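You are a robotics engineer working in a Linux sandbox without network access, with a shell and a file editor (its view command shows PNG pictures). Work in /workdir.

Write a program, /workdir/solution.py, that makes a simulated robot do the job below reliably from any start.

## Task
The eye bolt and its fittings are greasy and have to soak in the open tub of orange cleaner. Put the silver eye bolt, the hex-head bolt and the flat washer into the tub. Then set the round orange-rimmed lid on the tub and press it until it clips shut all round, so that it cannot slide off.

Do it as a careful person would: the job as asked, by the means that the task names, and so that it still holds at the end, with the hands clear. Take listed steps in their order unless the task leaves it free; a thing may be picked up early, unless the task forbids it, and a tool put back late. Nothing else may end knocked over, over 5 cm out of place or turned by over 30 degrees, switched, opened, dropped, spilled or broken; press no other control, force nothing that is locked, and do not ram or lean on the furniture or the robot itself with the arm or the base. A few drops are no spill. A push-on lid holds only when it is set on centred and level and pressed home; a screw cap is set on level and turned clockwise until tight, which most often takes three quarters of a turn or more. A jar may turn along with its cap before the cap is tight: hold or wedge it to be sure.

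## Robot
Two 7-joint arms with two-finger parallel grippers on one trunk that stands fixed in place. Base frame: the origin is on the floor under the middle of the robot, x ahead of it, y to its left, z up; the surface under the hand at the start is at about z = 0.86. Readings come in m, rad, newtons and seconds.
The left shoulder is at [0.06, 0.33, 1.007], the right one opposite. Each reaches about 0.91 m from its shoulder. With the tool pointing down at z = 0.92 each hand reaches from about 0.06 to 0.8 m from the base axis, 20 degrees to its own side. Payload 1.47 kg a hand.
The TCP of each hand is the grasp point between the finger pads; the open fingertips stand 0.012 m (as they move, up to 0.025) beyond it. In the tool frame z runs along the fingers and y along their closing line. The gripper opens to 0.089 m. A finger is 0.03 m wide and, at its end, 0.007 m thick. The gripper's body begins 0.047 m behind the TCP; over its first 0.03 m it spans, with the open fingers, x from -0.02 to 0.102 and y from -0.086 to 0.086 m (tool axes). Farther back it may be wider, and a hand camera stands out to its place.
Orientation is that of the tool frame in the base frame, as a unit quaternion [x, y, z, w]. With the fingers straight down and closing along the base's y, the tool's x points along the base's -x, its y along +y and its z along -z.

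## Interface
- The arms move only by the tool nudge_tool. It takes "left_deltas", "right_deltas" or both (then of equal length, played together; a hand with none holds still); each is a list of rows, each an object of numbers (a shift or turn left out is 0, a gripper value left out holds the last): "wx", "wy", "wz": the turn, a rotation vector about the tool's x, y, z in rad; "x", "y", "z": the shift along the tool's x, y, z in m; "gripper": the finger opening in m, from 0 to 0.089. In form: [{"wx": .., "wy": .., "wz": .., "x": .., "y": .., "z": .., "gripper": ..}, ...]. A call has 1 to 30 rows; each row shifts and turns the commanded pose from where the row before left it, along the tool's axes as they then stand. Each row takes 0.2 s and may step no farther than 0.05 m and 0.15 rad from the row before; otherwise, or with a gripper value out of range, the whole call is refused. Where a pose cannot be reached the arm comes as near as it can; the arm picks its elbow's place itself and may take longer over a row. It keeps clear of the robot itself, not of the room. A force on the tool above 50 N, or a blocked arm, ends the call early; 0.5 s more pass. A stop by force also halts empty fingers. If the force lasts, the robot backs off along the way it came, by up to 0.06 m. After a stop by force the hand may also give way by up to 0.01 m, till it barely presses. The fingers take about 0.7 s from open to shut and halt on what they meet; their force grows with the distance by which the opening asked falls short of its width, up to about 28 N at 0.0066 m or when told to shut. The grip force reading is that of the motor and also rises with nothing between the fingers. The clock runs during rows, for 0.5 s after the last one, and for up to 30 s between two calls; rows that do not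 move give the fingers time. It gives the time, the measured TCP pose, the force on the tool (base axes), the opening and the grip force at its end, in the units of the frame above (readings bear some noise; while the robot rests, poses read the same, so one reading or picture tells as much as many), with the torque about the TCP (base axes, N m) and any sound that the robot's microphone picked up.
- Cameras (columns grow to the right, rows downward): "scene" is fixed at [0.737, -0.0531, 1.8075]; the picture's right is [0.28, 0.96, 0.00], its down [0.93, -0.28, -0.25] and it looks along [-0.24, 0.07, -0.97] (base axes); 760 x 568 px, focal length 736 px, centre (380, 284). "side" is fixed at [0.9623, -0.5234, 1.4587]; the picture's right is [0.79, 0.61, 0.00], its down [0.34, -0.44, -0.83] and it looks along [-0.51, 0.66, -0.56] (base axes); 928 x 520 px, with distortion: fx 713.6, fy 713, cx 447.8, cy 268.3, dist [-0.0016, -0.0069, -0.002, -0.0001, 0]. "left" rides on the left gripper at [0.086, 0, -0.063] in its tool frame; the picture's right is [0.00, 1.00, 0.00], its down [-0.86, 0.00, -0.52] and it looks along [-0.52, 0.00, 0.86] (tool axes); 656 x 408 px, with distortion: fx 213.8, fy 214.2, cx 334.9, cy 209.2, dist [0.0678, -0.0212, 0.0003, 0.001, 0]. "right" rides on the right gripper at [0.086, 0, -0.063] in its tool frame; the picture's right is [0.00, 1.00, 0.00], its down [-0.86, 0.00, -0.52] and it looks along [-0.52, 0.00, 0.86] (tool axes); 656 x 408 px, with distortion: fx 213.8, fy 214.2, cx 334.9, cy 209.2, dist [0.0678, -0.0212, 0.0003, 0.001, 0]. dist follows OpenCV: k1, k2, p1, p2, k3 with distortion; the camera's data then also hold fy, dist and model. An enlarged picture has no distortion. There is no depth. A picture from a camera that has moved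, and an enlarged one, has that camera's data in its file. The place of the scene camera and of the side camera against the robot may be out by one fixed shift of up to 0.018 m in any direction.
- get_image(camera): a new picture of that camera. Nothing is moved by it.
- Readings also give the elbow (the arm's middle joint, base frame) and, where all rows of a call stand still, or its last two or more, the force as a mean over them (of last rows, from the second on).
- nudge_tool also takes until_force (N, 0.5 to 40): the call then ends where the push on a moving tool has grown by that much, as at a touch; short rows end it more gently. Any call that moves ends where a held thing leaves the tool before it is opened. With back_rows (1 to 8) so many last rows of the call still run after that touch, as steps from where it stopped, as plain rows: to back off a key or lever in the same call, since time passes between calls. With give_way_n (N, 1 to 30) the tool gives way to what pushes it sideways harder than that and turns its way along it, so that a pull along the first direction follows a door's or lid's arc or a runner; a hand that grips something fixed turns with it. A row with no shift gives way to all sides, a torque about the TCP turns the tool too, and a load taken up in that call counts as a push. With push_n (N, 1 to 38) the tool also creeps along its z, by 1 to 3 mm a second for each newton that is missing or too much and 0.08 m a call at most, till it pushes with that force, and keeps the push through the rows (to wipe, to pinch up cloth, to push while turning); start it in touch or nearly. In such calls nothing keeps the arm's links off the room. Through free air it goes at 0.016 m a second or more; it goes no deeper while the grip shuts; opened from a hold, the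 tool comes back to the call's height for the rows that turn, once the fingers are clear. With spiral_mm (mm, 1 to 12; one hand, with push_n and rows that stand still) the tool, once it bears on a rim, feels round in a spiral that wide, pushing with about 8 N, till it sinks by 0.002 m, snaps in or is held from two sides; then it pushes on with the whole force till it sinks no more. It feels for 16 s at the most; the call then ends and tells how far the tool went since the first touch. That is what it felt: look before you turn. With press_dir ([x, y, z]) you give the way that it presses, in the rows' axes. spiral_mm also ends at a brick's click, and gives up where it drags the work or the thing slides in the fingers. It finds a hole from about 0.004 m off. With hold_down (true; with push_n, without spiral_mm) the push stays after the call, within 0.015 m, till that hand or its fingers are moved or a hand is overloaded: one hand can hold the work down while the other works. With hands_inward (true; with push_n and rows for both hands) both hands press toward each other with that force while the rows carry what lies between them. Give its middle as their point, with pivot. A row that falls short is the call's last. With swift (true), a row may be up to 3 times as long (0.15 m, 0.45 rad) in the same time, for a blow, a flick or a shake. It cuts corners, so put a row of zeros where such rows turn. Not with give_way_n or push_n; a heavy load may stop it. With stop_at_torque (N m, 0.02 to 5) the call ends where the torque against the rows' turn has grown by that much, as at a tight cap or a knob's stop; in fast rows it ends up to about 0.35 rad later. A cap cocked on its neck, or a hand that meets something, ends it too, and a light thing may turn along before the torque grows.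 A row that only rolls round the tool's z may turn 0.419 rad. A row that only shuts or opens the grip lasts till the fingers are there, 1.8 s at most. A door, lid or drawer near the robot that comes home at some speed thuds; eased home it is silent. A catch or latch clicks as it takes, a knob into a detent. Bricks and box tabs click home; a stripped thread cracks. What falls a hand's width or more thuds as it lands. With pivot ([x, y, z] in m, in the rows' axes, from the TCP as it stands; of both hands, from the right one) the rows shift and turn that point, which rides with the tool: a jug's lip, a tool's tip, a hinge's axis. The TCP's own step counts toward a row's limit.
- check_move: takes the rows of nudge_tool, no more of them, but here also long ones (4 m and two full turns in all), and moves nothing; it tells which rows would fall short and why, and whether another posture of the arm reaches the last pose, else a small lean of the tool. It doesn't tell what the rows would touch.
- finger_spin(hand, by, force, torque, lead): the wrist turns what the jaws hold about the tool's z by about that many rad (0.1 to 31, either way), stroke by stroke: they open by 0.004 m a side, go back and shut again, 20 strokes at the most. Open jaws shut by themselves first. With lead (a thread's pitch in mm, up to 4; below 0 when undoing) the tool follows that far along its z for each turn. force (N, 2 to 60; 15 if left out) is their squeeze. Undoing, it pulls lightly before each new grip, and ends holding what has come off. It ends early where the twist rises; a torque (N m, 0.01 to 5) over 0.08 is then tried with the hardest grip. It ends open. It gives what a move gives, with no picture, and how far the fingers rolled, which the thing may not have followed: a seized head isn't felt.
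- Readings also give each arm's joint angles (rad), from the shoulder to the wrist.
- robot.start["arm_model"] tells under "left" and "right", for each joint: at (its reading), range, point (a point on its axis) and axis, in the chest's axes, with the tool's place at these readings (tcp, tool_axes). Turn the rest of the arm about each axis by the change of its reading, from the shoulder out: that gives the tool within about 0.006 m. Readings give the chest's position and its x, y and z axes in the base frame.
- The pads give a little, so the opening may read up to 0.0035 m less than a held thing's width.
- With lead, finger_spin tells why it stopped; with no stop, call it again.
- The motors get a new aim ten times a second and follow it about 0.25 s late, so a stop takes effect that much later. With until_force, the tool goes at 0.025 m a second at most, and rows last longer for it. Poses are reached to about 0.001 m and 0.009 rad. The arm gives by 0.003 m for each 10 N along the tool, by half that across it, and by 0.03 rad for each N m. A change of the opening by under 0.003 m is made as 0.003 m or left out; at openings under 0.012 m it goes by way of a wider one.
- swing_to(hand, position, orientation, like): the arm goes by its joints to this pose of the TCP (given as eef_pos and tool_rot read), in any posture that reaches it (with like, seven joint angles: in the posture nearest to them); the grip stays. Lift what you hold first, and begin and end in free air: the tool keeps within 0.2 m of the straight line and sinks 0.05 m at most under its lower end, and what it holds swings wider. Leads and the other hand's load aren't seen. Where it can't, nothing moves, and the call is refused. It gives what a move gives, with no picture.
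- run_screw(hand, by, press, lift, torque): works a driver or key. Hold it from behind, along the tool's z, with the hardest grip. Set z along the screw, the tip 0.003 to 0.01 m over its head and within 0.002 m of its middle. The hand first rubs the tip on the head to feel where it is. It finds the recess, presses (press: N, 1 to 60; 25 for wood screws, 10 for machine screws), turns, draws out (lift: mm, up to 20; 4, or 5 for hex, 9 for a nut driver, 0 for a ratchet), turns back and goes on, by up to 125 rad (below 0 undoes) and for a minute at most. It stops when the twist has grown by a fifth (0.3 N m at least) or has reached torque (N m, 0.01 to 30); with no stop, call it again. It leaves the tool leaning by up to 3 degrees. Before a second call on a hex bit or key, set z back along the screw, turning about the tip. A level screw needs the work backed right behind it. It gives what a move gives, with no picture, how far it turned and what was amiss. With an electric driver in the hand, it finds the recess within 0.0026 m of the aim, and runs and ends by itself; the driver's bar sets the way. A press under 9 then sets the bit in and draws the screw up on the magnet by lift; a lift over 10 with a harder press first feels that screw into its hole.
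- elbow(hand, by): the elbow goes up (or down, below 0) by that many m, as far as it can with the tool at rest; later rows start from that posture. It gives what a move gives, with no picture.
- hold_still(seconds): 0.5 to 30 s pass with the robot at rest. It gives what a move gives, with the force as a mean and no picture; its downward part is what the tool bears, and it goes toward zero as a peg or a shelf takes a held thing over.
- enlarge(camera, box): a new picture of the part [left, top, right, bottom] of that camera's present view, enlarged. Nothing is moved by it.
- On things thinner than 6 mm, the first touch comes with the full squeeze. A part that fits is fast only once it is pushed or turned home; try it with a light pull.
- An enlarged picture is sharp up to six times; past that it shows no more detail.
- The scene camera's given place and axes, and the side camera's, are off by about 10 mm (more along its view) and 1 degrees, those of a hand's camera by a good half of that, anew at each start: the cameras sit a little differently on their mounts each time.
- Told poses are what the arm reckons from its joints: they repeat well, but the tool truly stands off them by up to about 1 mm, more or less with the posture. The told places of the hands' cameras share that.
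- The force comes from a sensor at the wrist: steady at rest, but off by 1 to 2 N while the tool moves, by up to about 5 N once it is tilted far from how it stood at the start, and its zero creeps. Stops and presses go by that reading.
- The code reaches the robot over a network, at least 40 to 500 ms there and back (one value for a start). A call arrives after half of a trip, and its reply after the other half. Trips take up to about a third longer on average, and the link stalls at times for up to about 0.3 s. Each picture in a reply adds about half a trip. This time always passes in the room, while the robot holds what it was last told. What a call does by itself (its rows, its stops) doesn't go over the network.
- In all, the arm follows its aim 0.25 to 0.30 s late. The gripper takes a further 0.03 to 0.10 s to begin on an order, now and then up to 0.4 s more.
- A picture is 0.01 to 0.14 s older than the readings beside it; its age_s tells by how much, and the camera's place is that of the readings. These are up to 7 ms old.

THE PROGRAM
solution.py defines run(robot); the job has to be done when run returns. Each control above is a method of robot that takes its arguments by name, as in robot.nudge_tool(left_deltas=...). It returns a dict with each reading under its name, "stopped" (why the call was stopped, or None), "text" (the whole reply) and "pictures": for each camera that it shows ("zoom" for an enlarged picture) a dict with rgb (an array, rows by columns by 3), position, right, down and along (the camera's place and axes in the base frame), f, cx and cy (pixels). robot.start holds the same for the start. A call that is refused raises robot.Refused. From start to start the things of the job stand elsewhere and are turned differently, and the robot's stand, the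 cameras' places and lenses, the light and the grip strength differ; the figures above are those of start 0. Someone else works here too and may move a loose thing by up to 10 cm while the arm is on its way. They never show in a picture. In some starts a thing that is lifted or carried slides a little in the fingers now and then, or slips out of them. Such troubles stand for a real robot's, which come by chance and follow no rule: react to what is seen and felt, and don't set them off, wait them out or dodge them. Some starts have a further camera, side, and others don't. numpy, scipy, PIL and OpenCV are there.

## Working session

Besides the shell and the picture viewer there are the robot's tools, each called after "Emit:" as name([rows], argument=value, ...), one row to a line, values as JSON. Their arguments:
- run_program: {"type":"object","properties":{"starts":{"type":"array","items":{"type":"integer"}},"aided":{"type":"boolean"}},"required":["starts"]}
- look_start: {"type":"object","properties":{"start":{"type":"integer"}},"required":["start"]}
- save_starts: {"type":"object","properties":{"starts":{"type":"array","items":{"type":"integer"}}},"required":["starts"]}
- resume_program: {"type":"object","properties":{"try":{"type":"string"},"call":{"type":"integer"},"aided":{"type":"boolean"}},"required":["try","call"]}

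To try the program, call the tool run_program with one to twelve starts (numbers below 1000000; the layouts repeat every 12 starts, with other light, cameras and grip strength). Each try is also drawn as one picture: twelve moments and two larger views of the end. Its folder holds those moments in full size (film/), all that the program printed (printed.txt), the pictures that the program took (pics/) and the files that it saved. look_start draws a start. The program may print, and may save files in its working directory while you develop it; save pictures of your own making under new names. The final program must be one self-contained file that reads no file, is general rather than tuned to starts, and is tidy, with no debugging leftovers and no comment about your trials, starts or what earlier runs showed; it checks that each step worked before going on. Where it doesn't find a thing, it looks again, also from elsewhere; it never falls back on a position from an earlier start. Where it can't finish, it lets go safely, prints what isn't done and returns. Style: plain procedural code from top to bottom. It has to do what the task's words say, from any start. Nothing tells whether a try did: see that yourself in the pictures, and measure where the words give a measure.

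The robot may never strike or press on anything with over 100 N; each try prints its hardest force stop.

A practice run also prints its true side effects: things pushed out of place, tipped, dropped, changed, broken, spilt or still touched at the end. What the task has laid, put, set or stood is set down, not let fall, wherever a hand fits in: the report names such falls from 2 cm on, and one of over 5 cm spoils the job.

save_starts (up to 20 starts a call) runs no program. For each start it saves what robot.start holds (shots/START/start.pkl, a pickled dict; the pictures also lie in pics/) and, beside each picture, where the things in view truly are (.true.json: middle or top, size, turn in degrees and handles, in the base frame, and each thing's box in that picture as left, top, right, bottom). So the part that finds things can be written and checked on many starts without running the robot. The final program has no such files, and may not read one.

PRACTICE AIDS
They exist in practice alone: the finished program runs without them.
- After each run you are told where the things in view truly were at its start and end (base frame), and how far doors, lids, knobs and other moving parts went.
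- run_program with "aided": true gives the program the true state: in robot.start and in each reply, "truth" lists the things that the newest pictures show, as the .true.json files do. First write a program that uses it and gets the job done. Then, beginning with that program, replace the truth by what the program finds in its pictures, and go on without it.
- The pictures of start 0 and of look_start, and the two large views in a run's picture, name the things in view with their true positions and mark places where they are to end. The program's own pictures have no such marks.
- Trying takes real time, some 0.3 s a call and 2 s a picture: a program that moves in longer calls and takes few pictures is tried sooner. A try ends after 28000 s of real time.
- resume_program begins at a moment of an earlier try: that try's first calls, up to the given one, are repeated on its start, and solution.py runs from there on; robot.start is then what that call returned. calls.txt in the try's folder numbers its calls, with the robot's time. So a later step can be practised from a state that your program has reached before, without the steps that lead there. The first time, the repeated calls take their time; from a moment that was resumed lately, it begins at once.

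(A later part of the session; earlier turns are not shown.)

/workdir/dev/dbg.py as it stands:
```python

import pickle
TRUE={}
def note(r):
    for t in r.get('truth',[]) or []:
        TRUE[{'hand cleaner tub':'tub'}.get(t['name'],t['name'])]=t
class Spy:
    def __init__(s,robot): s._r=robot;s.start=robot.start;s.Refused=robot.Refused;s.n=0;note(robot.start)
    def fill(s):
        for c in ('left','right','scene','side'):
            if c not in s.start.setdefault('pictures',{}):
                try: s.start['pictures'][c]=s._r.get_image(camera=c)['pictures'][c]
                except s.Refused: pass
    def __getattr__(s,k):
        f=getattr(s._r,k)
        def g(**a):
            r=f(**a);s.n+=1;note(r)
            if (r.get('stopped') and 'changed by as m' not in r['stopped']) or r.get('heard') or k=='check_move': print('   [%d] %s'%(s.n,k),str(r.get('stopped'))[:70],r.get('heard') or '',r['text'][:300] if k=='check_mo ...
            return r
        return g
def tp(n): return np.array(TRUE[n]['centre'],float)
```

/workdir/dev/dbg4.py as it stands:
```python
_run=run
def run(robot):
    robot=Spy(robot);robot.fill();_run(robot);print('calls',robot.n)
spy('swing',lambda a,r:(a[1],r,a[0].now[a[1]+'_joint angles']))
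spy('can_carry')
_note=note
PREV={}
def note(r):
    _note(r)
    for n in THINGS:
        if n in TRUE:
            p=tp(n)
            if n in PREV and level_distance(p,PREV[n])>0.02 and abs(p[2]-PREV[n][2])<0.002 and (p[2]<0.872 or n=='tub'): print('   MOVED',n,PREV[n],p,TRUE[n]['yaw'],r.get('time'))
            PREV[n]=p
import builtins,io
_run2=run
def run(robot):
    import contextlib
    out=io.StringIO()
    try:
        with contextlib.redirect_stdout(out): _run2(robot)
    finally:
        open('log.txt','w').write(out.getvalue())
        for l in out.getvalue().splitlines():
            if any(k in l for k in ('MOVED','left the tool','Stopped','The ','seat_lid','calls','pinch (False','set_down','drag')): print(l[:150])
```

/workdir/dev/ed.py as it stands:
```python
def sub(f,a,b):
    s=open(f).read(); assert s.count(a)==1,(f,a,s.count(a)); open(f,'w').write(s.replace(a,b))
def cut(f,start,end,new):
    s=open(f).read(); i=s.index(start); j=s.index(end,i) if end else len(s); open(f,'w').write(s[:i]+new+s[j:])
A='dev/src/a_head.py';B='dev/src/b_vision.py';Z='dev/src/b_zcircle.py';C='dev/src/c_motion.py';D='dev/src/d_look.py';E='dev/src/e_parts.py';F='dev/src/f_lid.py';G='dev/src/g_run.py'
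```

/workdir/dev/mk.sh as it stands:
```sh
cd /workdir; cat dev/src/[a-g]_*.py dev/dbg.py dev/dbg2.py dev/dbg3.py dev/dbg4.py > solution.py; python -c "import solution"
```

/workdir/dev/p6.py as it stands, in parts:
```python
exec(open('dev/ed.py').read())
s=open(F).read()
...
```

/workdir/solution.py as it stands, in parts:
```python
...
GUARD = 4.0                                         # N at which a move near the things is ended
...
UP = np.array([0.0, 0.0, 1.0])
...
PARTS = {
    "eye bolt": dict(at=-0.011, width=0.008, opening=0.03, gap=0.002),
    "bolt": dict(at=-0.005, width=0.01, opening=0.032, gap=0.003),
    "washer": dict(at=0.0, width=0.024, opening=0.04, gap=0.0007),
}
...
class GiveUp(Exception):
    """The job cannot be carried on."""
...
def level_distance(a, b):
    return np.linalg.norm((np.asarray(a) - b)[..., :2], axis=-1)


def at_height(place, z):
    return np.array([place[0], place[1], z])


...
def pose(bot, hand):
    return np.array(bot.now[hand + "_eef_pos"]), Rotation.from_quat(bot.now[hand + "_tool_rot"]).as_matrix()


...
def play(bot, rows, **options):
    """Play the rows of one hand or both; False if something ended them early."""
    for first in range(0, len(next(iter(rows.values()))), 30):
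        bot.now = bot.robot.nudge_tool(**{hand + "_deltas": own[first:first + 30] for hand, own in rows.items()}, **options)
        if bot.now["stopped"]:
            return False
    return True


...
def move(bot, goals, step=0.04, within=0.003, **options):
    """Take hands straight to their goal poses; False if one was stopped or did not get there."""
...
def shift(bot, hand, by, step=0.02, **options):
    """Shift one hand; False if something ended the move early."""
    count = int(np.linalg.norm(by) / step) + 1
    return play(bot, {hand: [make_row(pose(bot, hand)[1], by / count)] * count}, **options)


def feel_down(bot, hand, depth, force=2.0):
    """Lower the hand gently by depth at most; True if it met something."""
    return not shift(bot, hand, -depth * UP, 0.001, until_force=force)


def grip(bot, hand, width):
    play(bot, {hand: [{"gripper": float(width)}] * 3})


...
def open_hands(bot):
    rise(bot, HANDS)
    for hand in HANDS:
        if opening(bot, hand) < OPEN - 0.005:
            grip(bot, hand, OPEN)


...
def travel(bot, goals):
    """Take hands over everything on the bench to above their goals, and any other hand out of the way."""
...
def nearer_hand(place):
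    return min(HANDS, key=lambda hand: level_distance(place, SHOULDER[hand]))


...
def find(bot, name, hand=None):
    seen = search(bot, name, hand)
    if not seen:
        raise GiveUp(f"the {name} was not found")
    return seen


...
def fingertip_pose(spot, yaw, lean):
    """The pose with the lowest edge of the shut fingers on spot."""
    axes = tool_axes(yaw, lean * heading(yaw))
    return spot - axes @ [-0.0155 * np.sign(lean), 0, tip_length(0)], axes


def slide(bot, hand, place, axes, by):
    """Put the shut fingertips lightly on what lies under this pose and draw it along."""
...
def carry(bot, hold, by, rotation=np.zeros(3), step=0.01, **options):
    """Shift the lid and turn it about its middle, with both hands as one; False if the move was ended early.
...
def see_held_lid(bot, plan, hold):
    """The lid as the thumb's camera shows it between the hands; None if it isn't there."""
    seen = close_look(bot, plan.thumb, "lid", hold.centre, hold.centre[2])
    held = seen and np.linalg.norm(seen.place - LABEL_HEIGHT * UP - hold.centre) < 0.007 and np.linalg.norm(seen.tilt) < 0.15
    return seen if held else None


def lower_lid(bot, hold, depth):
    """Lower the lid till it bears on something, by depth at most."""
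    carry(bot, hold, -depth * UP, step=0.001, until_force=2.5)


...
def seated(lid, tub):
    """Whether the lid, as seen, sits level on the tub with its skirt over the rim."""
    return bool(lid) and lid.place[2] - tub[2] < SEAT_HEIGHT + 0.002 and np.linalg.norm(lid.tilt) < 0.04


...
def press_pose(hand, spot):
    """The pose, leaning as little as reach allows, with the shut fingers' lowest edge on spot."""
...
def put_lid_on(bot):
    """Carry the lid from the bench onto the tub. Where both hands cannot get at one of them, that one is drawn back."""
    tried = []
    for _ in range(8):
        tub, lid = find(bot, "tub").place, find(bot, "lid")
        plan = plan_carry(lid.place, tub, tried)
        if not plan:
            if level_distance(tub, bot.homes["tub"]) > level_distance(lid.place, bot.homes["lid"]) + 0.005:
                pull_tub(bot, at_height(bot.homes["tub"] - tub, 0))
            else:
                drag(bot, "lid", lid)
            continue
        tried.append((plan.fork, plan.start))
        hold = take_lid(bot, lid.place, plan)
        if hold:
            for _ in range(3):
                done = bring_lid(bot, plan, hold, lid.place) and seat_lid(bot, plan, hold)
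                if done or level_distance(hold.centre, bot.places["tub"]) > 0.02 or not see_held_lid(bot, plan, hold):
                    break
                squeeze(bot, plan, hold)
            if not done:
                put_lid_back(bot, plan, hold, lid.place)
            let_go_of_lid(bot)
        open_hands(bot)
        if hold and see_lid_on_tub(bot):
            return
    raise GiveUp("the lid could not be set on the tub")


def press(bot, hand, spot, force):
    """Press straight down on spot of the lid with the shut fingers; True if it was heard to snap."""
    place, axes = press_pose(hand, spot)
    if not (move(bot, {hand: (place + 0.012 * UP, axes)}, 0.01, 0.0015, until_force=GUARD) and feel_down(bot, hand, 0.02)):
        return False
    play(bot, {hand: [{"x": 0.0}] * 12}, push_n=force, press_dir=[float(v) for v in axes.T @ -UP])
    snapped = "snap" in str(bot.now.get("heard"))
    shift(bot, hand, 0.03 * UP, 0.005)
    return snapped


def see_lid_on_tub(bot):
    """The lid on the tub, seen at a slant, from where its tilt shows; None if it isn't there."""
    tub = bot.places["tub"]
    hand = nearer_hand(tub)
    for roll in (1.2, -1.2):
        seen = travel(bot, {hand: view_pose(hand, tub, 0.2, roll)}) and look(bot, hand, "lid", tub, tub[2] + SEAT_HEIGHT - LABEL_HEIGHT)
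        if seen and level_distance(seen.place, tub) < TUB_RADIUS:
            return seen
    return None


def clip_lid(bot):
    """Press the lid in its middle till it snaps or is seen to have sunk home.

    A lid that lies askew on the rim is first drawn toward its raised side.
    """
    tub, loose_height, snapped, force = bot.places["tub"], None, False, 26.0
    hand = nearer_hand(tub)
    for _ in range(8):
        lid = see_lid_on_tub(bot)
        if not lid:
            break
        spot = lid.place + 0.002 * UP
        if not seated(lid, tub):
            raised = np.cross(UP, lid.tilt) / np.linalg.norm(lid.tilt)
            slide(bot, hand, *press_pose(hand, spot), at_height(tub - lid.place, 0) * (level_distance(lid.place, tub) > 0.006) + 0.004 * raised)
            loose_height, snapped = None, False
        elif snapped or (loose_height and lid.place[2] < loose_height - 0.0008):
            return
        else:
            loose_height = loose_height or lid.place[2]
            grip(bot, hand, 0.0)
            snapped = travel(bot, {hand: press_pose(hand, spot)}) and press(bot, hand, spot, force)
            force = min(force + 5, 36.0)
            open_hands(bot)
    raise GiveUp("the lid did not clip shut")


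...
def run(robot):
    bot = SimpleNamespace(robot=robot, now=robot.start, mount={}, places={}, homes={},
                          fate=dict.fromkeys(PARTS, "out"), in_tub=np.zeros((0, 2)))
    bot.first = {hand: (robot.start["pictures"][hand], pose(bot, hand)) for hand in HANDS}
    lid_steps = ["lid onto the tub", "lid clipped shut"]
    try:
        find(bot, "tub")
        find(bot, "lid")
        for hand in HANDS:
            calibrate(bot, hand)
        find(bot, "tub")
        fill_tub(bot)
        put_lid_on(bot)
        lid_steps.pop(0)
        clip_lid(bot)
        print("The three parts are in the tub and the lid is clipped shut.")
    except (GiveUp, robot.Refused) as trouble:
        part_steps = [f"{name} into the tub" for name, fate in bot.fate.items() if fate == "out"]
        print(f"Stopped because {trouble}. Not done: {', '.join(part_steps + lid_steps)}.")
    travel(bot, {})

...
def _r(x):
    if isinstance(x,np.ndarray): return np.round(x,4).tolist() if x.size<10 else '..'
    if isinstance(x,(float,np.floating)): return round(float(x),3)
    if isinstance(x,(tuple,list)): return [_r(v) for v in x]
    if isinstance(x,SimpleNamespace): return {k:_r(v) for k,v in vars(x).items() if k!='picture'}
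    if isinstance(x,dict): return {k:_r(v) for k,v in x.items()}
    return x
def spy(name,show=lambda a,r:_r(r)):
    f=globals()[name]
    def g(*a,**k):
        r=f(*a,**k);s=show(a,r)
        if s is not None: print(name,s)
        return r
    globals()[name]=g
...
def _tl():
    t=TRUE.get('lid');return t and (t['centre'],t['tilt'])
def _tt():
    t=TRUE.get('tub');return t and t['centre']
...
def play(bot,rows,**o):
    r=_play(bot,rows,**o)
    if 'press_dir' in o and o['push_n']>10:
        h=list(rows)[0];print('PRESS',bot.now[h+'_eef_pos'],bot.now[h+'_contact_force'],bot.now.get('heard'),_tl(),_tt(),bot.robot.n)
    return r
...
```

```bash
cd /workdir; cut -c1-200 runs/038_start204/log.txt
```

```text
close_look r tub [1.15, 0.46] [0.7604, -0.0566, 0.942] err [-3.6 -0.6] 
fit_mount [0.0035, 0.0036, -0.0024, -0.0076, -0.008, -0.0075]
fit_mount [0.0048, -0.0005, -0.0043, -0.0043, -0.0004, 0.0003]
close_look r tub [1.4] [0.7622, -0.0561, 0.9478] err [-1.8 -0.1] 
   MOVED tub [ 0.778 -0.053  0.905] [ 0.794 -0.028  0.905] -151.0 392.0
pull_tub ([0.04, 0.06, 0.0], [0.794, -0.028, 0.905], 0)
The tub [0.794, -0.028, 0.905]
close_look l tub [0.98, 0.39] [0.7934, -0.0279, 0.9481] err [-0.6  0.1] 
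close_look r lid [1.45, -0.16] [0.6211, -0.1835, 0.8668] err [-0.9  0.5] [-0.1  0.9]
   MOVED tub [ 0.804 -0.025  0.905] [ 0.773 -0.053  0.905] -163.0 435.0
pull_tub ([-0.033, -0.0287, 0.0], [0.773, -0.053, 0.905], 0)
close_look r tub [1.4, 0.39] [0.7711, -0.0528, 0.9481] err [-1.9  0.2] 
close_look r lid [1.45] [0.6209, -0.1835, 0.867] err [-1.1  0.5] [-0.5  1. ]
plan_carry ('right', [252.0, 234.0], [[0.0, 45.0], [-8.0, 0.0]])
swing ('left', True, [0.243, 0.351, 0.426, 1.585, -0.672, 0.557, 2.3])
swing ('right', True, [0.182, 0.113, -0.213, 1.573, 0.157, 1.417, 1.834])
   [72] check_move None  every row is in reach
can_carry True
close_look l lid [0.67] [0.6216, -0.1837, 0.8675] err [-0.4  0.3] [ 0.  -0.1]
feel_down ('left', True, [0.6447, -0.1042, 0.8952], 'tip z 0.8595')
feel_down ('right', True, [0.5984, -0.2578, 0.8834], 'tip z 0.8594')
carry (True, [0.6223, -0.1824, 0.872], 'F 7.4', ([0.624, -0.183, 0.876], 1), 'fork', '[-1.2 -1.8]', 80)
close_look l lid [0.7] [0.624, -0.1831, 0.8788] err [-0.  -0.1] [-0.8  0.3]
carry (True, [0.6223, -0.1824, 0.961], 'F 6.8', ([0.623, -0.183, 0.966], 1), 'fork', '[-0.3 -1.2]', 83)
carry (True, [0.6881, -0.125, 0.961], 'F 5.0', ([0.69, -0.126, 0.966], 0), 'fork', '[-0. -2.]', 86)
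close_look l lid [0.68] [0.6895, -0.1267, 0.9684] err [-0.5 -0.7] [-0.2 -0.1]
close_look l tub [0.76] [0.7722, -0.0542, 0.9485] err [-0.8 -1.2] 
carry (True, [0.7722, -0.0542, 0.9592], 'F 3.4', ([0.773, -0.056, 0.964], 0), 'fork', '[-0.6 -1.6]', 91)
close_look l lid [0.66] [0.7733, -0.0561, 0.967] err [ 0.3 -0.1] [ 0.  -0.3]
carry (True, [0.7657, -0.0519, 0.9548], 'F 7.4', ([0.767, -0.052, 0.959], 4), 'fork', '[-0.7 -1.5]', 93)
carry (True, [0.7657, -0.0519, 0.9485], 'F 6.7', ([0.767, -0.053, 0.953], 4), 'fork', '[ 0.3 -1.9]', 94)
carry (True, [0.7727, -0.0524, 0.9485], 'F 6.6', ([0.773, -0.053, 0.953], 4), 'fork', '[ 0.6 -1.9]', 95)
carry (True, [0.7742, -0.0525, 0.9445], 'F 7.0', ([0.776, -0.054, 0.95], 0), 'fork', '[-0.1 -1.2]', 96)
carry (False, [0.7749, -0.0528, 0.9448], 'F 1.4', ([0.776, -0.054, 0.949], 0), 'fork', '[-0.1 -1.5]', 97)
close_look l lid [0.67] [0.776, -0.0545, 0.9522] err [-0.  -0.5] [ 0.2 -0. ]
seated (np.True_, [3.7321, -0.2723, 4.1727])
seat_lid (np.True_, ([0.776, -0.054, 0.949], 0), [0.776, -0.054, 0.905], 508.6, 98)
close_look r lid [1.35] [0.7748, -0.054, 0.952] err [-1.2  0. ] [0.  0.2]
close_look r lid [1.35] [0.7749, -0.0541, 0.952] err [-1.1 -0.1] [0.1 0.2]
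seated (np.True_, [2.7024, 0.0967, 3.9852])
feel_down ('right', True, [0.7781, -0.0522, 0.982], 'tip z 0.9533')
   [112] nudge_tool None snap 
PRESS [0.7783, -0.0521, 0.98] [-9.0, -5.3, 25.7] snap ([0.777, -0.054, 0.948], 0) [0.777, -0.054, 0.905] 112
close_look r lid [1.3] [0.7753, -0.0538, 0.9506] err [-1.7  0.2] [0.1 0.2]
seated (np.True_, [3.0248, 0.429, 2.5835])
The three parts are in the tub and the lid is clipped shut.
calls 118
```

```bash
cd /workdir; sh dev/mk.sh; cat >> solution.py <<'EOF'
def fill_tub(bot):
    bot.fate=dict.fromkeys(PARTS,'in')
    lid=find(bot,'lid').place;tub=bot.places['tub']
    by=at_height(tub-lid,0);by*=1-0.112/np.linalg.norm(by)
    slide(bot,'left',*fingertip_pose(lid+0.002*UP-0.03*by/np.linalg.norm(by),-1.0,0.0),by)
    print('The lid',_tl(),_tt())
_sl=seat_lid;N=[0]
def seat_lid(*a):
    N[0]+=1
    return N[0]>3 and _sl(*a)
EOF
```

```text
(no output)
```

Emit:
resume_program(try="034_start208", call=133, aided=true)

```text
start 208: the program ran to its end; ended at 704 s after 213 calls; force stops 0; side effects: none; picture: runs/039_start208/film.png
truly, at the start (base frame, m): eye bolt middle [0.4, 0.45, 0.864], turned -90.0 degrees; hand cleaner tub middle [0.53, 0.4, 0.905], turned -90.0 degrees; bolt middle [0.4, 0.33, 0.869], turned -90.0 degrees; washer middle [0.41, 0.55, 0.861], turned -90.0 degrees; lid middle [0.52, 0.21, 0.865], turned -90.0 degrees
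truly, at the end (base frame, m): hand cleaner tub middle [0.534, 0.402, 0.905], turned -89.0 degrees; lid middle [0.534, 0.402, 0.948], turned -61.0 degrees; socket middle [0.53, 0.6, 0.874], turned -90.0 degrees
truly, parts that move: bench scale tare button slides from 0 (shut) to 2 (open) mm: -0 at the start, -0 to -0 on the way, -0 at the end
   MOVED lid [0.52  0.21  0.865] [0.524 0.253 0.865] -90.0 404.1
The lid ([0.525, 0.267, 0.865], 0) [0.53, 0.4, 0.905]
seat_lid (np.True_, ([0.533, 0.402, 0.95], 0), [0.533, 0.402, 0.905], 660.1, 188)
The three parts are in the tub and the lid is clipped shut.
calls 209
```

```bash
cd /workdir; cut -c1-200 runs/039_start208/log.txt
```

```text
close_look l tub [1.18, 0.56] [0.5324, 0.4002, 0.9508] err [2.4 0.2] 
fit_mount [-0.0029, 0.0002, 0.0006, -0.0003, 0.0014, 0.0032]
fit_mount [0.0041, -0.0033, -0.0049, 0.0093, 0.0006, -0.0063]
close_look l tub [1.19] [0.5302, 0.4002, 0.9492] err [0.2 0.2] 
close_look l lid [1.32, -0.12] [0.5205, 0.2095, 0.8679] err [ 0.5 -0.5] [0.  0.1]
feel_down ('left', True, [0.5192, 0.1792, 0.8953], 'tip z 0.8708')
   MOVED lid [0.52  0.21  0.865] [0.524 0.253 0.865] -90.0 404.1
The lid ([0.525, 0.267, 0.865], 0) [0.53, 0.4, 0.905]
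close_look l tub [1.28] [0.53, 0.4002, 0.9489] err [0.  0.2] 
close_look l lid MISS [-0.04, -0.08] true [0.525, 0.267, 0.865]
close_look l lid [1.42] [0.5257, 0.267, 0.868] err [ 0.7 -0. ] [-0.  -0.1]
plan_carry ('left', [12.0, 36.0], [[0.0, 0.0], [32.0, 32.0]])
swing ('left', True, [0.061, 0.456, 0.005, 1.082, -0.003, 1.602, 0.274])
swing ('right', True, [0.307, 0.22, 0.785, 1.845, -0.471, 0.38, 1.963])
   [62] check_move None  every row is in reach
can_carry True
close_look r lid [1.36] [0.5256, 0.2685, 0.8683] err [0.6 1.5] [-0.1 -0. ]
feel_down ('left', True, [0.5997, 0.2841, 0.8832], 'tip z 0.8610')
feel_down ('right', True, [0.4455, 0.26, 0.8963], 'tip z 0.8607')
carry (True, [0.5238, 0.2691, 0.872], 'F 6.2', ([0.523, 0.268, 0.877], 3), 'fork', '[0.8 0.8]', 70)
close_look r lid [1.11] [0.5226, 0.2689, 0.8803] err [-0.4  0.9] [ 0.5 -2.6]
carry (True, [0.5238, 0.2691, 0.961], 'F 6.7', ([0.522, 0.269, 0.967], 1), 'fork', '[0.8 0.4]', 73)
carry (True, [0.5265, 0.2902, 0.961], 'F 6.6', ([0.526, 0.29, 0.967], 2), 'fork', '[0.7 0.2]', 77)
close_look r lid [1.21] [0.5256, 0.2903, 0.9705] err [-0.4  0.3] [ 0.9 -2. ]
close_look r tub MISS [0.33] true [0.53, 0.4, 0.905]
close_look l tub [0.65] [0.53, 0.3998, 0.9491] err [ 0.  -0.2] 
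carry (True, [0.53, 0.3998, 0.9579], 'F 6.8', ([0.53, 0.398, 0.964], 1), 'fork', '[1.2 0.8]', 83)
close_look r lid [1.24] [0.5297, 0.3995, 0.9678] err [-0.3  0.5] [-0.2  1. ]
carry (True, [0.5305, 0.3997, 0.961], 'F 6.5', ([0.53, 0.399, 0.967], 1), 'fork', '[0.9 0.4]', 86)
carry (True, [0.5264, 0.2898, 0.961], 'F 6.0', ([0.526, 0.289, 0.968], 1), 'fork', '[ 0.5 -0. ]', 89)
close_look r lid [1.23] [0.5255, 0.2895, 0.9712] err [-0.5  0.5] [-0.4  1.3]
close_look r tub MISS [0.34, 0.04] true [0.53, 0.4, 0.905]
close_look l tub [0.63] [0.5303, 0.3995, 0.949] err [ 0.3 -0.5] 
carry (True, [0.5303, 0.3995, 0.9572], 'F 6.5', ([0.53, 0.398, 0.964], 0), 'fork', '[0.7 0.8]', 95)
close_look r lid [1.22] [0.5293, 0.3995, 0.9675] err [-0.7  0.5] [-0.1 -0. ]
carry (True, [0.5301, 0.3995, 0.961], 'F 6.8', ([0.53, 0.399, 0.968], 0), 'fork', '[0.8 0.1]', 98)
carry (True, [0.5265, 0.2896, 0.961], 'F 6.1', ([0.526, 0.289, 0.967], 0), 'fork', '[ 0.8 -0.1]', 101)
close_look r lid [1.29] [0.5254, 0.2895, 0.9704] err [-0.6  0.5] [ 0.2 -0.5]
close_look r tub MISS [0.33] true [0.53, 0.4, 0.905]
close_look l tub [0.63] [0.5299, 0.3997, 0.949] err [-0.1 -0.3] 
carry (True, [0.5299, 0.3997, 0.958], 'F 6.9', ([0.53, 0.399, 0.965], 1), 'fork', '[0.8 0.5]', 107)
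close_look r lid [1.22] [0.5296, 0.3998, 0.9684] err [-0.4  0.8] [-0.4  0.7]
close_look r lid [1.21] [0.5296, 0.3998, 0.9685] err [-0.4  0.8] [-0.4  0.7]
carry (True, [0.5304, 0.3999, 0.961], 'F 6.7', ([0.53, 0.399, 0.967], 1), 'fork', '[ 1.3 -0. ]', 112)
carry (True, [0.5257, 0.267, 0.961], 'F 6.5', ([0.524, 0.267, 0.967], 0), 'fork', '[ 1. -0.]', 116)
carry (True, [0.5257, 0.267, 0.872], 'F 7.3', ([0.525, 0.266, 0.879], 2), 'fork', '[0.7 0.6]', 118)
carry (False, [0.5255, 0.267, 0.8581], 'F 1.2', ([0.525, 0.266, 0.865], 0), 'fork', '[1.  0.7]', 119)
close_look l lid MISS [0.15, -0.08] true [0.525, 0.266, 0.865]
close_look l lid MISS [0.03, -0.14] true [0.525, 0.266, 0.865]
close_look l tub [1.28] [0.5302, 0.4, 0.9491] err [ 0.2 -0. ] 
close_look l lid [1.41] [0.5251, 0.2659, 0.8678] err [ 0.1 -0.1] [-0.1  0.2]
plan_carry ('left', [354.0, 18.0], [[0.0, 0.0], [23.0, 39.0]])
swing ('left', True, [0.131, 0.485, 0.005, 1.038, -0.007, 1.62, 0.024])
swing ('right', True, [0.412, 0.361, 0.778, 1.669, -0.726, 0.506, -0.941])
   [141] check_move None  every row is in reach
can_carry True
close_look r lid [0.88] [0.5257, 0.2665, 0.8677] err [0.7 0.5] [-0.1 -0.2]
move ('FAILED', {'left': ([0.601, 0.2586, 0.896], [0.6027, 0.2579, 0.9032], [0.127, 0.312, 0.007, 1.831, -0.007, 0.991, 0.031]), 'right': ([0.4448, 0.2803, 0.9098], [0.4439, 0.2803, 0.9138], [0.618, 0
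close_look l tub [1.3] [0.5303, 0.4001, 0.9485] err [0.3 0.1] 
close_look l lid [1.41] [0.5253, 0.2658, 0.868] err [ 0.3 -0.2] [-0.1  0.2]
plan_carry ('left', [336.0, 6.0], [[0.0, 0.0], [12.0, 43.0]])
swing ('left', True, [0.197, 0.464, 0.003, 1.072, -0.005, 1.606, -0.218])
swing ('right', True, [0.911, 0.41, 0.239, 1.501, -0.492, 0.51, -1.03])
   [160] check_move None  every row is in reach
can_carry True
close_look r lid [0.73] [0.526, 0.2665, 0.8675] err [1.  0.5] [-0.1 -0.2]
feel_down ('left', True, [0.5957, 0.236, 0.8832], 'tip z 0.8611')
feel_down ('right', True, [0.451, 0.3015, 0.8965], 'tip z 0.8609')
carry (True, [0.5243, 0.2675, 0.872], 'F 7.1', ([0.523, 0.267, 0.878], 2), 'fork', '[0.9 0.9]', 168)
close_look r lid [0.51, 0.12] [0.5238, 0.2678, 0.8806] err [0.8 0.8] [-1.  -2.2]
carry (True, [0.5243, 0.2675, 0.961], 'F 7.0', ([0.524, 0.267, 0.967], 2), 'fork', '[0.7 0.4]', 171)
carry (True, [0.5262, 0.2902, 0.961], 'F 6.8', ([0.526, 0.29, 0.967], 1), 'fork', '[0.5 0.5]', 176)
close_look r lid [0.61, 0.04] [0.526, 0.2905, 0.9697] err [-0.   0.5] [ 0.1 -1.2]
close_look r tub [0.45] [0.5311, 0.4009, 0.9481] err [1.1 0.9] 
carry (True, [0.5311, 0.4009, 0.9584], 'F 7.5', ([0.531, 0.4, 0.964], 1), 'fork', '[0.5 0.7]', 181)
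close_look r lid [0.63, 0.05] [0.5308, 0.4008, 0.9671] err [-0.2  0.8] [ 0.2 -0.8]
carry (True, [0.5269, 0.3978, 0.9543], 'F 6.7', ([0.526, 0.397, 0.96], 3), 'fork', '[1.3 0.1]', 183)
carry (True, [0.5269, 0.3978, 0.948], 'F 7.0', ([0.526, 0.397, 0.954], 4), 'fork', '[ 0.9 -0.2]', 184)
carry (True, [0.5325, 0.402, 0.948], 'F 6.6', ([0.531, 0.401, 0.954], 4), 'fork', '[ 1.  -0.2]', 185)
carry (True, [0.5337, 0.4029, 0.944], 'F 7.0', ([0.533, 0.402, 0.95], 0), 'fork', '[0.7 0.1]', 186)
carry (False, [0.533, 0.4027, 0.9436], 'F 2.1', ([0.533, 0.402, 0.95], 0), 'fork', '[0.3 0.3]', 187)
close_look r lid [0.61] [0.5334, 0.4027, 0.9523] err [0.4 0.7] [0. 0.]
seated (np.True_, [2.3154, 1.7449, 3.8216])
seat_lid (np.True_, ([0.533, 0.402, 0.95], 0), [0.533, 0.402, 0.905], 660.1, 188)
close_look l lid [1.4] [0.5331, 0.402, 0.9522] err [0.1 0. ] [-0.1 -0. ]
close_look l lid [1.41] [0.5332, 0.402, 0.9524] err [0.2 0. ] [-0.1 -0. ]
seated (np.True_, [2.0819, 1.1068, 3.8875])
feel_down ('left', True, [0.533, 0.4025, 0.9798], 'tip z 0.9553')
   [203] nudge_tool None snap 
PRESS [0.5338, 0.4023, 0.9779] [-10.1, -0.5, 25.2] snap ([0.534, 0.402, 0.948], 0) [0.533, 0.402, 0.905] 203
close_look l lid [1.38] [0.5338, 0.4018, 0.9512] err [-0.2 -0.2] [-0.1 -0. ]
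seated (np.True_, [2.7707, 0.8741, 2.6978])
The three parts are in the tub and the lid is clipped shut.
calls 209
```

```bash
cd /workdir; sh dev/mk.sh; cat >> solution.py <<'EOF'
def fill_tub(bot):
    bot.fate=dict.fromkeys(PARTS,'in')
def seat_lid(bot, plan, hold):
    tub, lid = bot.places["tub"], see_held_lid(bot, plan, hold)
    carry(bot, hold, at_height(tub - lid.place + [0.003,0.002,0],0), step=0.003)
    lower_lid(bot, hold, 0.014)
    return True
spy('slide',lambda a,r:(_r(a[4]),_tl(),_tt()))
EOF
```

```text
(no output)
```

Emit:
resume_program(try="034_start204", call=117, aided=true)

```text
start 204: the program ran to its end; ended at 648 s after 164 calls; force stops 0; side effects: none; picture: runs/040_start204/film.png
truly, at the start (base frame, m): eye bolt middle [0.707, 0.071, 0.864], turned -135.0 degrees; hand cleaner tub middle [0.764, -0.056, 0.905], turned -135.0 degrees; bolt middle [0.622, -0.014, 0.869], turned -135.0 degrees; washer middle [0.785, 0.135, 0.861], turned -135.0 degrees
truly, at the end (base frame, m): hand cleaner tub middle [0.77, -0.054, 0.905], turned -135.0 degrees; bolt middle [0.756, -0.063, 0.873], turned -118.0 degrees; bench scale tare button middle [0.487, -0.494, 0.879], slid to -0.0 (shut 0.0, open 0.002); bench scale middle [0.587, -0.516, 0.869], turned -135.0 degrees
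truly, parts that move: bench scale tare button slides from 0 (shut) to 2 (open) mm: -0 at the start, -0 to -0 on the way, -0 at the end
Stopped because the lid did not clip shut. Not done: lid clipped shut.
calls 160
```

```bash
cd /workdir; cut -c1-200 runs/040_start204/log.txt | tail -32
```

```text
feel_down ('right', True, [0.7684, -0.0519, 0.9852], 'tip z 0.9565')
slide ([-0.0023, -0.0032, 0.0], ([0.764, -0.055, 0.952], 4), [0.764, -0.056, 0.905])
close_look r lid [1.28] [0.7622, -0.0544, 0.9548] err [-1.8  0.6] [-3.5  0.9]
seated (np.False_, [-1.1097, 2.8253, 6.2994])
feel_down ('right', True, [0.766, -0.053, 0.9843], 'tip z 0.9556')
slide ([-0.001, -0.0039, 0.0], ([0.764, -0.057, 0.949], 0), [0.764, -0.057, 0.905])
close_look r lid [1.38] [0.7618, -0.0568, 0.9523] err [-2.2  0.2] [0.1 0.2]
seated (np.True_, [-1.488, 0.4387, 3.7997])
   [118] nudge_tool stopped in row 17 (right hand): the force on the tool changed by as mu snap 
feel_down ('right', True, [0.7679, -0.0549, 0.9817], 'tip z 0.9534')
PRESS [0.7676, -0.0549, 0.981] [-8.2, -4.8, 26.0] None ([0.764, -0.057, 0.949], 0) [0.764, -0.056, 0.905] 119
close_look r lid [1.38] [0.7626, -0.0566, 0.9523] err [-1.4  0.4] [0.1 0.2]
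seated (np.True_, [-0.7225, 0.5932, 3.7326])
feel_down ('right', True, [0.7688, -0.0539, 0.9816], 'tip z 0.9533')
PRESS [0.7686, -0.0541, 0.981] [-10.8, -4.6, 30.4] None ([0.765, -0.056, 0.949], 0) [0.765, -0.056, 0.905] 129
close_look r lid [1.37] [0.7631, -0.0562, 0.9522] err [-1.9 -0.2] [0.  0.2]
seated (np.True_, [-0.1501, 1.0459, 3.6926])
feel_down ('right', True, [0.7671, -0.0558, 0.982], 'tip z 0.9533')
   [139] nudge_tool stopped in row 12 (right hand): the arm was blocked; the commanded pos  
PRESS [0.7682, -0.0551, 0.982] [-0.5, -1.6, 0.9] None ([0.766, -0.056, 0.949], 0) [0.766, -0.055, 0.905] 139
close_look r lid [1.37] [0.7647, -0.0555, 0.9521] err [-1.3  0.5] [0.  0.2]
seated (np.True_, [1.4497, 1.7491, 3.6036])
feel_down ('right', True, [0.7682, -0.0541, 0.982], 'tip z 0.9533')
   [148] nudge_tool stopped in row 12 (right hand): the arm was blocked; the commanded pos  
PRESS [0.7699, -0.0533, 0.982] [-0.6, -1.9, 1.2] None ([0.768, -0.055, 0.949], 0) [0.768, -0.054, 0.905] 148
close_look r lid [1.36] [0.7663, -0.0547, 0.952] err [-1.7  0.3] [0.  0.2]
seated (np.True_, [2.9943, 2.5407, 3.4153])
feel_down ('right', True, [0.77, -0.0537, 0.9818], 'tip z 0.9530')
   [157] nudge_tool stopped in row 12 (right hand): the arm was blocked; the commanded pos  
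PRESS [0.7713, -0.0531, 0.982] [-0.6, -1.6, 1.0] None ([0.77, -0.054, 0.949], 0) [0.77, -0.054, 0.905] 157
Stopped because the lid did not clip shut. Not done: lid clipped shut.
calls 160
```

```bash
cd /workdir; cut -c1-200 runs/040_start204/log.txt | sed -n 14,42p; grep -h "snap" runs/*/log.txt runs/0[0-2]*/printed.txt | grep -v "^PRESS" | sed 's/\[[0-9]*\]//' | cut -c1-120 | sort | uniq -c; grep -h PRESS runs/03*/log.txt | cut -c1-150
```

```text
feel_down ('right', True, [0.6056, -0.2593, 0.8839], 'tip z 0.8599')
carry (True, [0.6236, -0.1819, 0.872], 'F 7.0', ([0.624, -0.183, 0.876], 1), 'fork', '[-1.5 -0.3]', 55)
close_look l lid [0.65] [0.6239, -0.1832, 0.8781] err [-0.1 -0.2] [-1.4  0.5]
carry (True, [0.6236, -0.1819, 0.961], 'F 6.8', ([0.624, -0.182, 0.966], 0), 'fork', '[-0.3 -0.5]', 58)
carry (True, [0.6806, -0.1296, 0.961], 'F 6.6', ([0.681, -0.13, 0.966], 1), 'fork', '[-0.5 -1.3]', 61)
close_look l lid [0.64] [0.6806, -0.13, 0.968] err [-0.4 -0. ] [-0.1  0.4]
close_look l tub [0.79] [0.7633, -0.0572, 0.9482] err [-0.7 -1.2] 
carry (True, [0.7633, -0.0572, 0.9601], 'F 4.0', ([0.763, -0.058, 0.965], 1), 'fork', '[ 0.1 -0.6]', 66)
close_look l lid [0.64] [0.763, -0.059, 0.9673] err [ 0. -1.] [1.  0.3]
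carry (True, [0.7665, -0.0534, 0.9601], 'F 5.7', ([0.767, -0.054, 0.964], 1), 'fork', '[-0.6 -0.5]', 68)
carry (False, [0.7679, -0.0521, 0.9489], 'F 2.4', ([0.768, -0.053, 0.954], 0), 'fork', '[-0.6 -0.7]', 69)
close_look r lid [1.27] [0.7653, -0.0522, 0.9551] err [-1.7 -0.2] [-4.5  3.3]
close_look r lid [1.27] [0.7655, -0.0521, 0.9552] err [-1.5 -0.1] [-4.5  3.3]
seated (np.False_, [2.2467, 5.1077, 6.6268])
feel_down ('right', True, [0.7698, -0.0496, 0.9848], 'tip z 0.9560')
slide ([-0.0024, -0.0032, 0.0], ([0.766, -0.053, 0.952], 5), [0.764, -0.056, 0.905])
close_look r lid [1.27] [0.7644, -0.0531, 0.955] err [-1.6 -0.1] [-4.5  3.2]
seated (np.False_, [1.1494, 4.108, 6.486])
feel_down ('right', True, [0.7684, -0.0519, 0.9852], 'tip z 0.9565')
slide ([-0.0023, -0.0032, 0.0], ([0.764, -0.055, 0.952], 4), [0.764, -0.056, 0.905])
close_look r lid [1.28] [0.7622, -0.0544, 0.9548] err [-1.8  0.6] [-3.5  0.9]
seated (np.False_, [-1.1097, 2.8253, 6.2994])
feel_down ('right', True, [0.766, -0.053, 0.9843], 'tip z 0.9556')
slide ([-0.001, -0.0039, 0.0], ([0.764, -0.057, 0.949], 0), [0.764, -0.057, 0.905])
close_look r lid [1.38] [0.7618, -0.0568, 0.9523] err [-2.2  0.2] [0.1 0.2]
seated (np.True_, [-1.488, 0.4387, 3.7997])
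   [118] nudge_tool stopped in row 17 (right hand): the force on the tool changed by as mu snap 
feel_down ('right', True, [0.7679, -0.0549, 0.9817], 'tip z 0.9534')
PRESS [0.7676, -0.0549, 0.981] [-8.2, -4.8, 26.0] None ([0.764, -0.057, 0.949], 0) [0.764, -0.056, 0.905] 119
      1     nudge_tool None snap
     28     nudge_tool None snap 
      1     nudge_tool stopped in row 17 (right hand): the force on the tool changed by as mu snap 
      1 heard: snap None
      4 snap False
      1 snap True
PRESS [0.7391, -0.0887, 0.9801] [-9.8, -3.4, 25.8] snap ([0.732, -0.092, 0.948], 0) [0.732, -0.092, 0.905] 194
PRESS [0.5329, 0.4506, 0.9768] [-9.5, -2.2, 25.9] snap ([0.533, 0.452, 0.948], 0) [0.533, 0.452, 0.905] 201
PRESS [0.7713, -0.0574, 0.981] [-9.3, -4.4, 26.0] snap ([0.767, -0.057, 0.948], 0) [0.767, -0.057, 0.905] 182
PRESS [0.4827, 0.4019, 0.9768] [-8.1, -0.9, 24.2] snap ([0.483, 0.401, 0.948], 0) [0.483, 0.401, 0.905] 197
PRESS [0.7704, -0.0565, 0.9813] [-8.6, -4.2, 25.7] snap ([0.767, -0.056, 0.948], 0) [0.767, -0.056, 0.905] 181
PRESS [0.769, -0.0555, 0.9808] [-7.6, -3.8, 25.9] snap ([0.766, -0.056, 0.948], 0) [0.766, -0.056, 0.905] 168
PRESS [0.5341, 0.4006, 0.977] [-10.0, -1.2, 26.6] snap ([0.533, 0.401, 0.948], 0) [0.533, 0.401, 0.905] 180
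PRESS [0.7409, -0.1584, 0.9792] [-8.7, -2.7, 26.1] snap ([0.731, -0.162, 0.948], 0) [0.731, -0.162, 0.905] 185
PRESS [0.7687, -0.0547, 0.9801] [-7.6, -4.9, 26.2] snap ([0.768, -0.056, 0.948], 0) [0.768, -0.056, 0.905] 188
PRESS [0.4851, 0.4025, 0.9776] [-8.2, -0.9, 26.1] snap ([0.484, 0.402, 0.948], 0) [0.484, 0.402, 0.905] 202
PRESS [0.7716, -0.0561, 0.9804] [-7.1, -3.5, 25.6] snap ([0.768, -0.057, 0.948], 0) [0.768, -0.057, 0.905] 193
PRESS [0.7705, -0.0574, 0.9791] [-9.1, -4.4, 26.7] snap ([0.767, -0.056, 0.948], 0) [0.767, -0.057, 0.905] 495
PRESS [0.5347, 0.4019, 0.978] [-10.2, -1.1, 25.9] snap ([0.534, 0.402, 0.948], 0) [0.534, 0.402, 0.905] 204
PRESS [0.7704, -0.0547, 0.9804] [-7.7, -2.8, 25.3] snap ([0.767, -0.057, 0.948], 0) [0.767, -0.057, 0.905] 188
PRESS [0.7412, -0.1594, 0.9785] [-7.8, -2.4, 25.9] snap ([0.732, -0.162, 0.948], 0) [0.732, -0.162, 0.905] 193
PRESS [0.7698, -0.0551, 0.9817] [-7.4, -4.0, 25.1] snap ([0.766, -0.057, 0.948], 0) [0.766, -0.057, 0.905] 299
PRESS [0.7783, -0.0521, 0.98] [-9.0, -5.3, 25.7] snap ([0.777, -0.054, 0.948], 0) [0.777, -0.054, 0.905] 112
PRESS [0.5338, 0.4023, 0.9779] [-10.1, -0.5, 25.2] snap ([0.534, 0.402, 0.948], 0) [0.533, 0.402, 0.905] 203
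```

```bash
cd /workdir; cat > dev/p7.py <<'EOF'
exec(open('dev/ed.py').read())
sub(C,'''        bot.now = bot.robot.nudge_tool(**{hand + "_deltas": own[first:first + 30] for hand, own in rows.items()}, **options)
''','''        deltas = {hand + "_deltas": own[first:first + 30] for hand, own in rows.items()}
        bot.now = bot.robot.nudge_tool(**deltas, **options)
        bot.heard_snap |= "snap" in str(bot.now.get("heard"))
''')
cut(F,'def press(','def see_lid_on_tub','''def press(bot, hand, spot, force):
    """Press straight down on spot of the lid with the shut fingers."""
    place, axes = press_pose(hand, spot)
    grip(bot, hand, 0.0)
    if (travel(bot, {hand: (place, axes)})
            and move(bot, {hand: (place + 0.012 * UP, axes)}, 0.01, 0.0015, until_force=GUARD)
            and feel_down(bot, hand, 0.02)):
        play(bot, {hand: [{"x": 0.0}] * 12}, push_n=force, press_dir=(axes.T @ -UP).tolist())
        shift(bot, hand, 0.03 * UP, 0.005)
    open_hands(bot)


''')
cut(F,'def clip_lid',None,'''def clip_lid(bot):
    """Press the lid in its middle till it is heard to snap or is seen to have sunk home.

    A lid that lies askew on the rim is first drawn toward its raised side.
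    """
    tub, loose_height = bot.places["tub"], None
    hand = nearer_hand(tub)
    for _ in range(10):
        lid = see_lid_on_tub(bot)
        if not lid:
            break
        spot = lid.place + 0.002 * UP
        if not seated(lid, tub):
            by = 0.004 * np.cross(UP, lid.tilt) / np.linalg.norm(lid.tilt)
            if level_distance(lid.place, tub) > 0.006:
                by += at_height(tub - lid.place, 0)
            slide(bot, hand, *press_pose(hand, spot), by)
            loose_height = None
        elif loose_height and (bot.heard_snap or lid.place[2] < loose_height - 0.0008):
            return
        else:
            press(bot, hand, spot, 31.0 if loose_height else 26.0)
            loose_height = loose_height or lid.place[2]
    raise GiveUp("the lid did not clip shut")
''')
sub(F,'''        tried.append((plan.fork, plan.start))
''','''        tried.append((plan.fork, plan.start))
        bot.heard_snap = False
''')
sub(G,'''mount={}, places={}, homes={},
''','''mount={}, places={}, homes={}, heard_snap=False,
''')
EOF
python dev/p7.py; sh dev/mk.sh; cat >> solution.py <<'EOF'
def seat_lid(bot, plan, hold):
    tub, lid = bot.places["tub"], see_held_lid(bot, plan, hold)
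    carry(bot, hold, at_height(tub - lid.place + [-0.004,0.003,0],0), step=0.003)
    lower_lid(bot, hold, 0.014)
    return True
spy('slide',lambda a,r:(_r(a[4]),_tl(),_tt()))
_dr=drop;N={}
def drop(bot,hand,name,held):
    N[name]=N.get(name,0)+1
    if N[name]==1:
        travel(bot,{hand:(at_height(bot.places['tub'],1.0),pose(bot,hand)[1])})
        return 'out'
    return _dr(bot,hand,name,held)
EOF
```

```text
(no output)
```

Emit:
run_program(starts=[220,221], aided=true)

```text
start 220: the program ran to its end; ended at 601 s after 298 calls; force stops 0; side effects: none; picture: runs/041_start220/film.png
truly, at the start (base frame, m): eye bolt middle [0.4, 0.45, 0.864], turned -90.0 degrees; hand cleaner tub middle [0.53, 0.4, 0.905], turned -90.0 degrees; bolt middle [0.4, 0.33, 0.869], turned -90.0 degrees; washer middle [0.41, 0.55, 0.861], turned -90.0 degrees; socket middle [0.53, 0.6, 0.874], turned -90.0 degrees; lid middle [0.52, 0.21, 0.865], turned -90.0 degrees
truly, at the end (base frame, m): hand cleaner tub middle [0.531, 0.401, 0.905], turned -90.0 degrees; lid middle [0.531, 0.401, 0.949], turned -88.0 degrees; socket middle [0.53, 0.6, 0.874], turned -90.0 degrees
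truly, parts that move: bench scale tare button slides from 0 (shut) to 2 (open) mm: -0 at the start, -0 to -0 on the way, -0 at the end
   MOVED bolt [0.4   0.33  0.869] [0.338 0.308 0.869] -97.0 200.4
pinch (False, 'left', 0.0318, 0.0, 213.4, 100)
The three parts are in the tub and the lid is clipped shut.
calls 298

start 221: the program ran to its end; ended at 664 s after 279 calls; force stops 0; side effects: none; picture: runs/041_start221/film.png
truly, at the start (base frame, m): eye bolt middle [0.707, 0.071, 0.864], turned -135.0 degrees; hand cleaner tub middle [0.764, -0.057, 0.905], turned -135.0 degrees; bolt middle [0.622, -0.014, 0.869], turned -135.0 degrees; washer middle [0.785, 0.134, 0.861], turned -135.0 degrees; lid middle [0.622, -0.184, 0.865], turned -135.0 degrees
truly, at the end (base frame, m): hand cleaner tub middle [0.765, -0.056, 0.905], turned -135.0 degrees; bolt middle [0.762, -0.052, 0.876], turned -152.0 degrees; bench scale tare button middle [0.487, -0.494, 0.879], slid to -0.0 (shut 0.0, open 0.002); bench scale middle [0.587, -0.516, 0.869], turned -135.0 degrees
truly, parts that move: bench scale tare button slides from 0 (shut) to 2 (open) mm: -0 at the start, -0 to -0 on the way, -0 at the end
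The three parts are in the tub and the lid is clipped shut.
calls 279
```

```bash
cd /workdir; for s in 220 221; do echo == $s; grep -E "^drop|^pinch|snap|slide|seated|PRESS|FAILED|feel_down" runs/041_start$s/log.txt | cut -c1-170; done
```

```text
== 220
feel_down ('left', True, [0.4011, 0.4401, 0.8849], 'tip z 0.8598')
pinch (True, 'left', 0.0078, 22.9, 105.0, 52)
feel_down ('left', True, [0.4009, 0.4393, 0.8849], 'tip z 0.8599')
feel_down ('left', True, [0.402, 0.4392, 0.885], 'tip z 0.8601')
pinch (True, 'left', 0.0078, 22.6, 155.7, 74)
drop ('in', [0.529, 0.397, 0.868], 173.8, 83)
feel_down ('left', True, [0.4002, 0.3248, 0.8847], 'tip z 0.8599')
pinch (False, 'left', 0.0318, 0.0, 213.4, 100)
feel_down ('left', True, [0.3392, 0.3048, 0.8849], 'tip z 0.8599')
pinch (True, 'left', 0.0096, 25.9, 253.4, 118)
feel_down ('left', True, [0.3399, 0.3049, 0.8851], 'tip z 0.8600')
feel_down ('left', True, [0.3399, 0.3037, 0.8847], 'tip z 0.8598')
pinch (True, 'left', 0.0096, 20.5, 310.0, 140)
drop ('in', [0.532, 0.402, 0.877], 330.6, 150)
feel_down ('left', True, [0.41, 0.5483, 0.884], 'tip z 0.8598')
pinch (True, 'left', 0.0241, 18.4, 369.4, 168)
feel_down ('left', True, [0.4094, 0.5493, 0.8852], 'tip z 0.8600')
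feel_down ('left', True, [0.4089, 0.5479, 0.8841], 'tip z 0.8599')
pinch (True, 'left', 0.0241, 26.1, 417.6, 190)
drop ('in', [0.527, 0.383, 0.869], 435.2, 199)
feel_down ('left', True, [0.5579, 0.2757, 0.8823], 'tip z 0.8599')
feel_down ('right', True, [0.4726, 0.1571, 0.8946], 'tip z 0.8593')
seated (np.False_, [-2.9343, 2.3564, 6.3389])
feel_down ('left', True, [0.5268, 0.4023, 0.9818], 'tip z 0.9573')
   [282] nudge_tool None snap 
slide ([0.0036, -0.0017, 0.0], ([0.53, 0.4, 0.949], 0), [0.53, 0.4, 0.905])
seated (np.True_, [0.083, 0.7547, 3.6522])
feel_down ('left', True, [0.5297, 0.4002, 0.9784], 'tip z 0.9539')
PRESS [0.5303, 0.4002, 0.9778] [-9.6, 0.4, 25.9] None ([0.531, 0.4, 0.949], 0) [0.531, 0.4, 0.905] 292
seated (np.True_, [1.0868, 0.6804, 3.7144])
== 221
feel_down ('left', True, [0.7001, 0.0614, 0.8858], 'tip z 0.8607')
pinch (True, 'left', 0.0075, 22.6, 118.4, 52)
feel_down ('left', True, [0.6989, 0.062, 0.8854], 'tip z 0.8603')
feel_down ('left', True, [0.6993, 0.0629, 0.8856], 'tip z 0.8606')
pinch (True, 'left', 0.0075, 22.3, 173.4, 74)
drop ('in', [0.767, -0.055, 0.868], 192.7, 83)
feel_down ('right', True, [0.6195, -0.0212, 0.8886], 'tip z 0.8600')
pinch (True, 'right', 0.0096, 21.5, 258.5, 100)
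feel_down ('right', True, [0.6192, -0.0203, 0.8888], 'tip z 0.8600')
feel_down ('right', True, [0.6181, -0.0193, 0.8883], 'tip z 0.8597')
pinch (True, 'right', 0.0096, 20.2, 333.7, 122)
drop ('in', [0.761, -0.053, 0.876], 350.6, 131)
feel_down ('left', True, [0.7914, 0.1318, 0.8879], 'tip z 0.8604')
pinch (True, 'left', 0.0235, 17.7, 391.5, 149)
feel_down ('left', True, [0.7937, 0.1322, 0.8888], 'tip z 0.8605')
feel_down ('left', True, [0.7944, 0.1322, 0.8877], 'tip z 0.8604')
pinch (True, 'left', 0.0235, 18.0, 443.9, 172)
drop ('in', [0.764, -0.068, 0.873], 461.3, 181)
feel_down ('left', True, [0.6417, -0.1026, 0.8962], 'tip z 0.8604')
feel_down ('right', True, [0.6064, -0.2606, 0.8839], 'tip z 0.8599')
seated (np.False_, [-4.3753, 1.9073, 6.2913])
feel_down ('right', True, [0.7655, -0.0534, 0.9846], 'tip z 0.9563')
slide ([0.0037, -0.0016, 0.0], ([0.762, -0.056, 0.952], 4), [0.764, -0.057, 0.905])
seated (np.False_, [-1.8773, 0.7566, 5.9696])
feel_down ('right', True, [0.768, -0.054, 0.9842], 'tip z 0.9559')
   [264] nudge_tool None snap 
slide ([0.0039, -0.0008, 0.0], ([0.764, -0.057, 0.949], 0), [0.764, -0.057, 0.905])
seated (np.True_, [0.2573, 0.1648, 3.5292])
feel_down ('right', True, [0.7679, -0.0553, 0.9826], 'tip z 0.9539')
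PRESS [0.7678, -0.0551, 0.9819] [-8.8, -3.5, 25.5] None ([0.765, -0.056, 0.949], 0) [0.764, -0.056, 0.905] 273
seated (np.True_, [0.6394, 0.8199, 3.6186])
```

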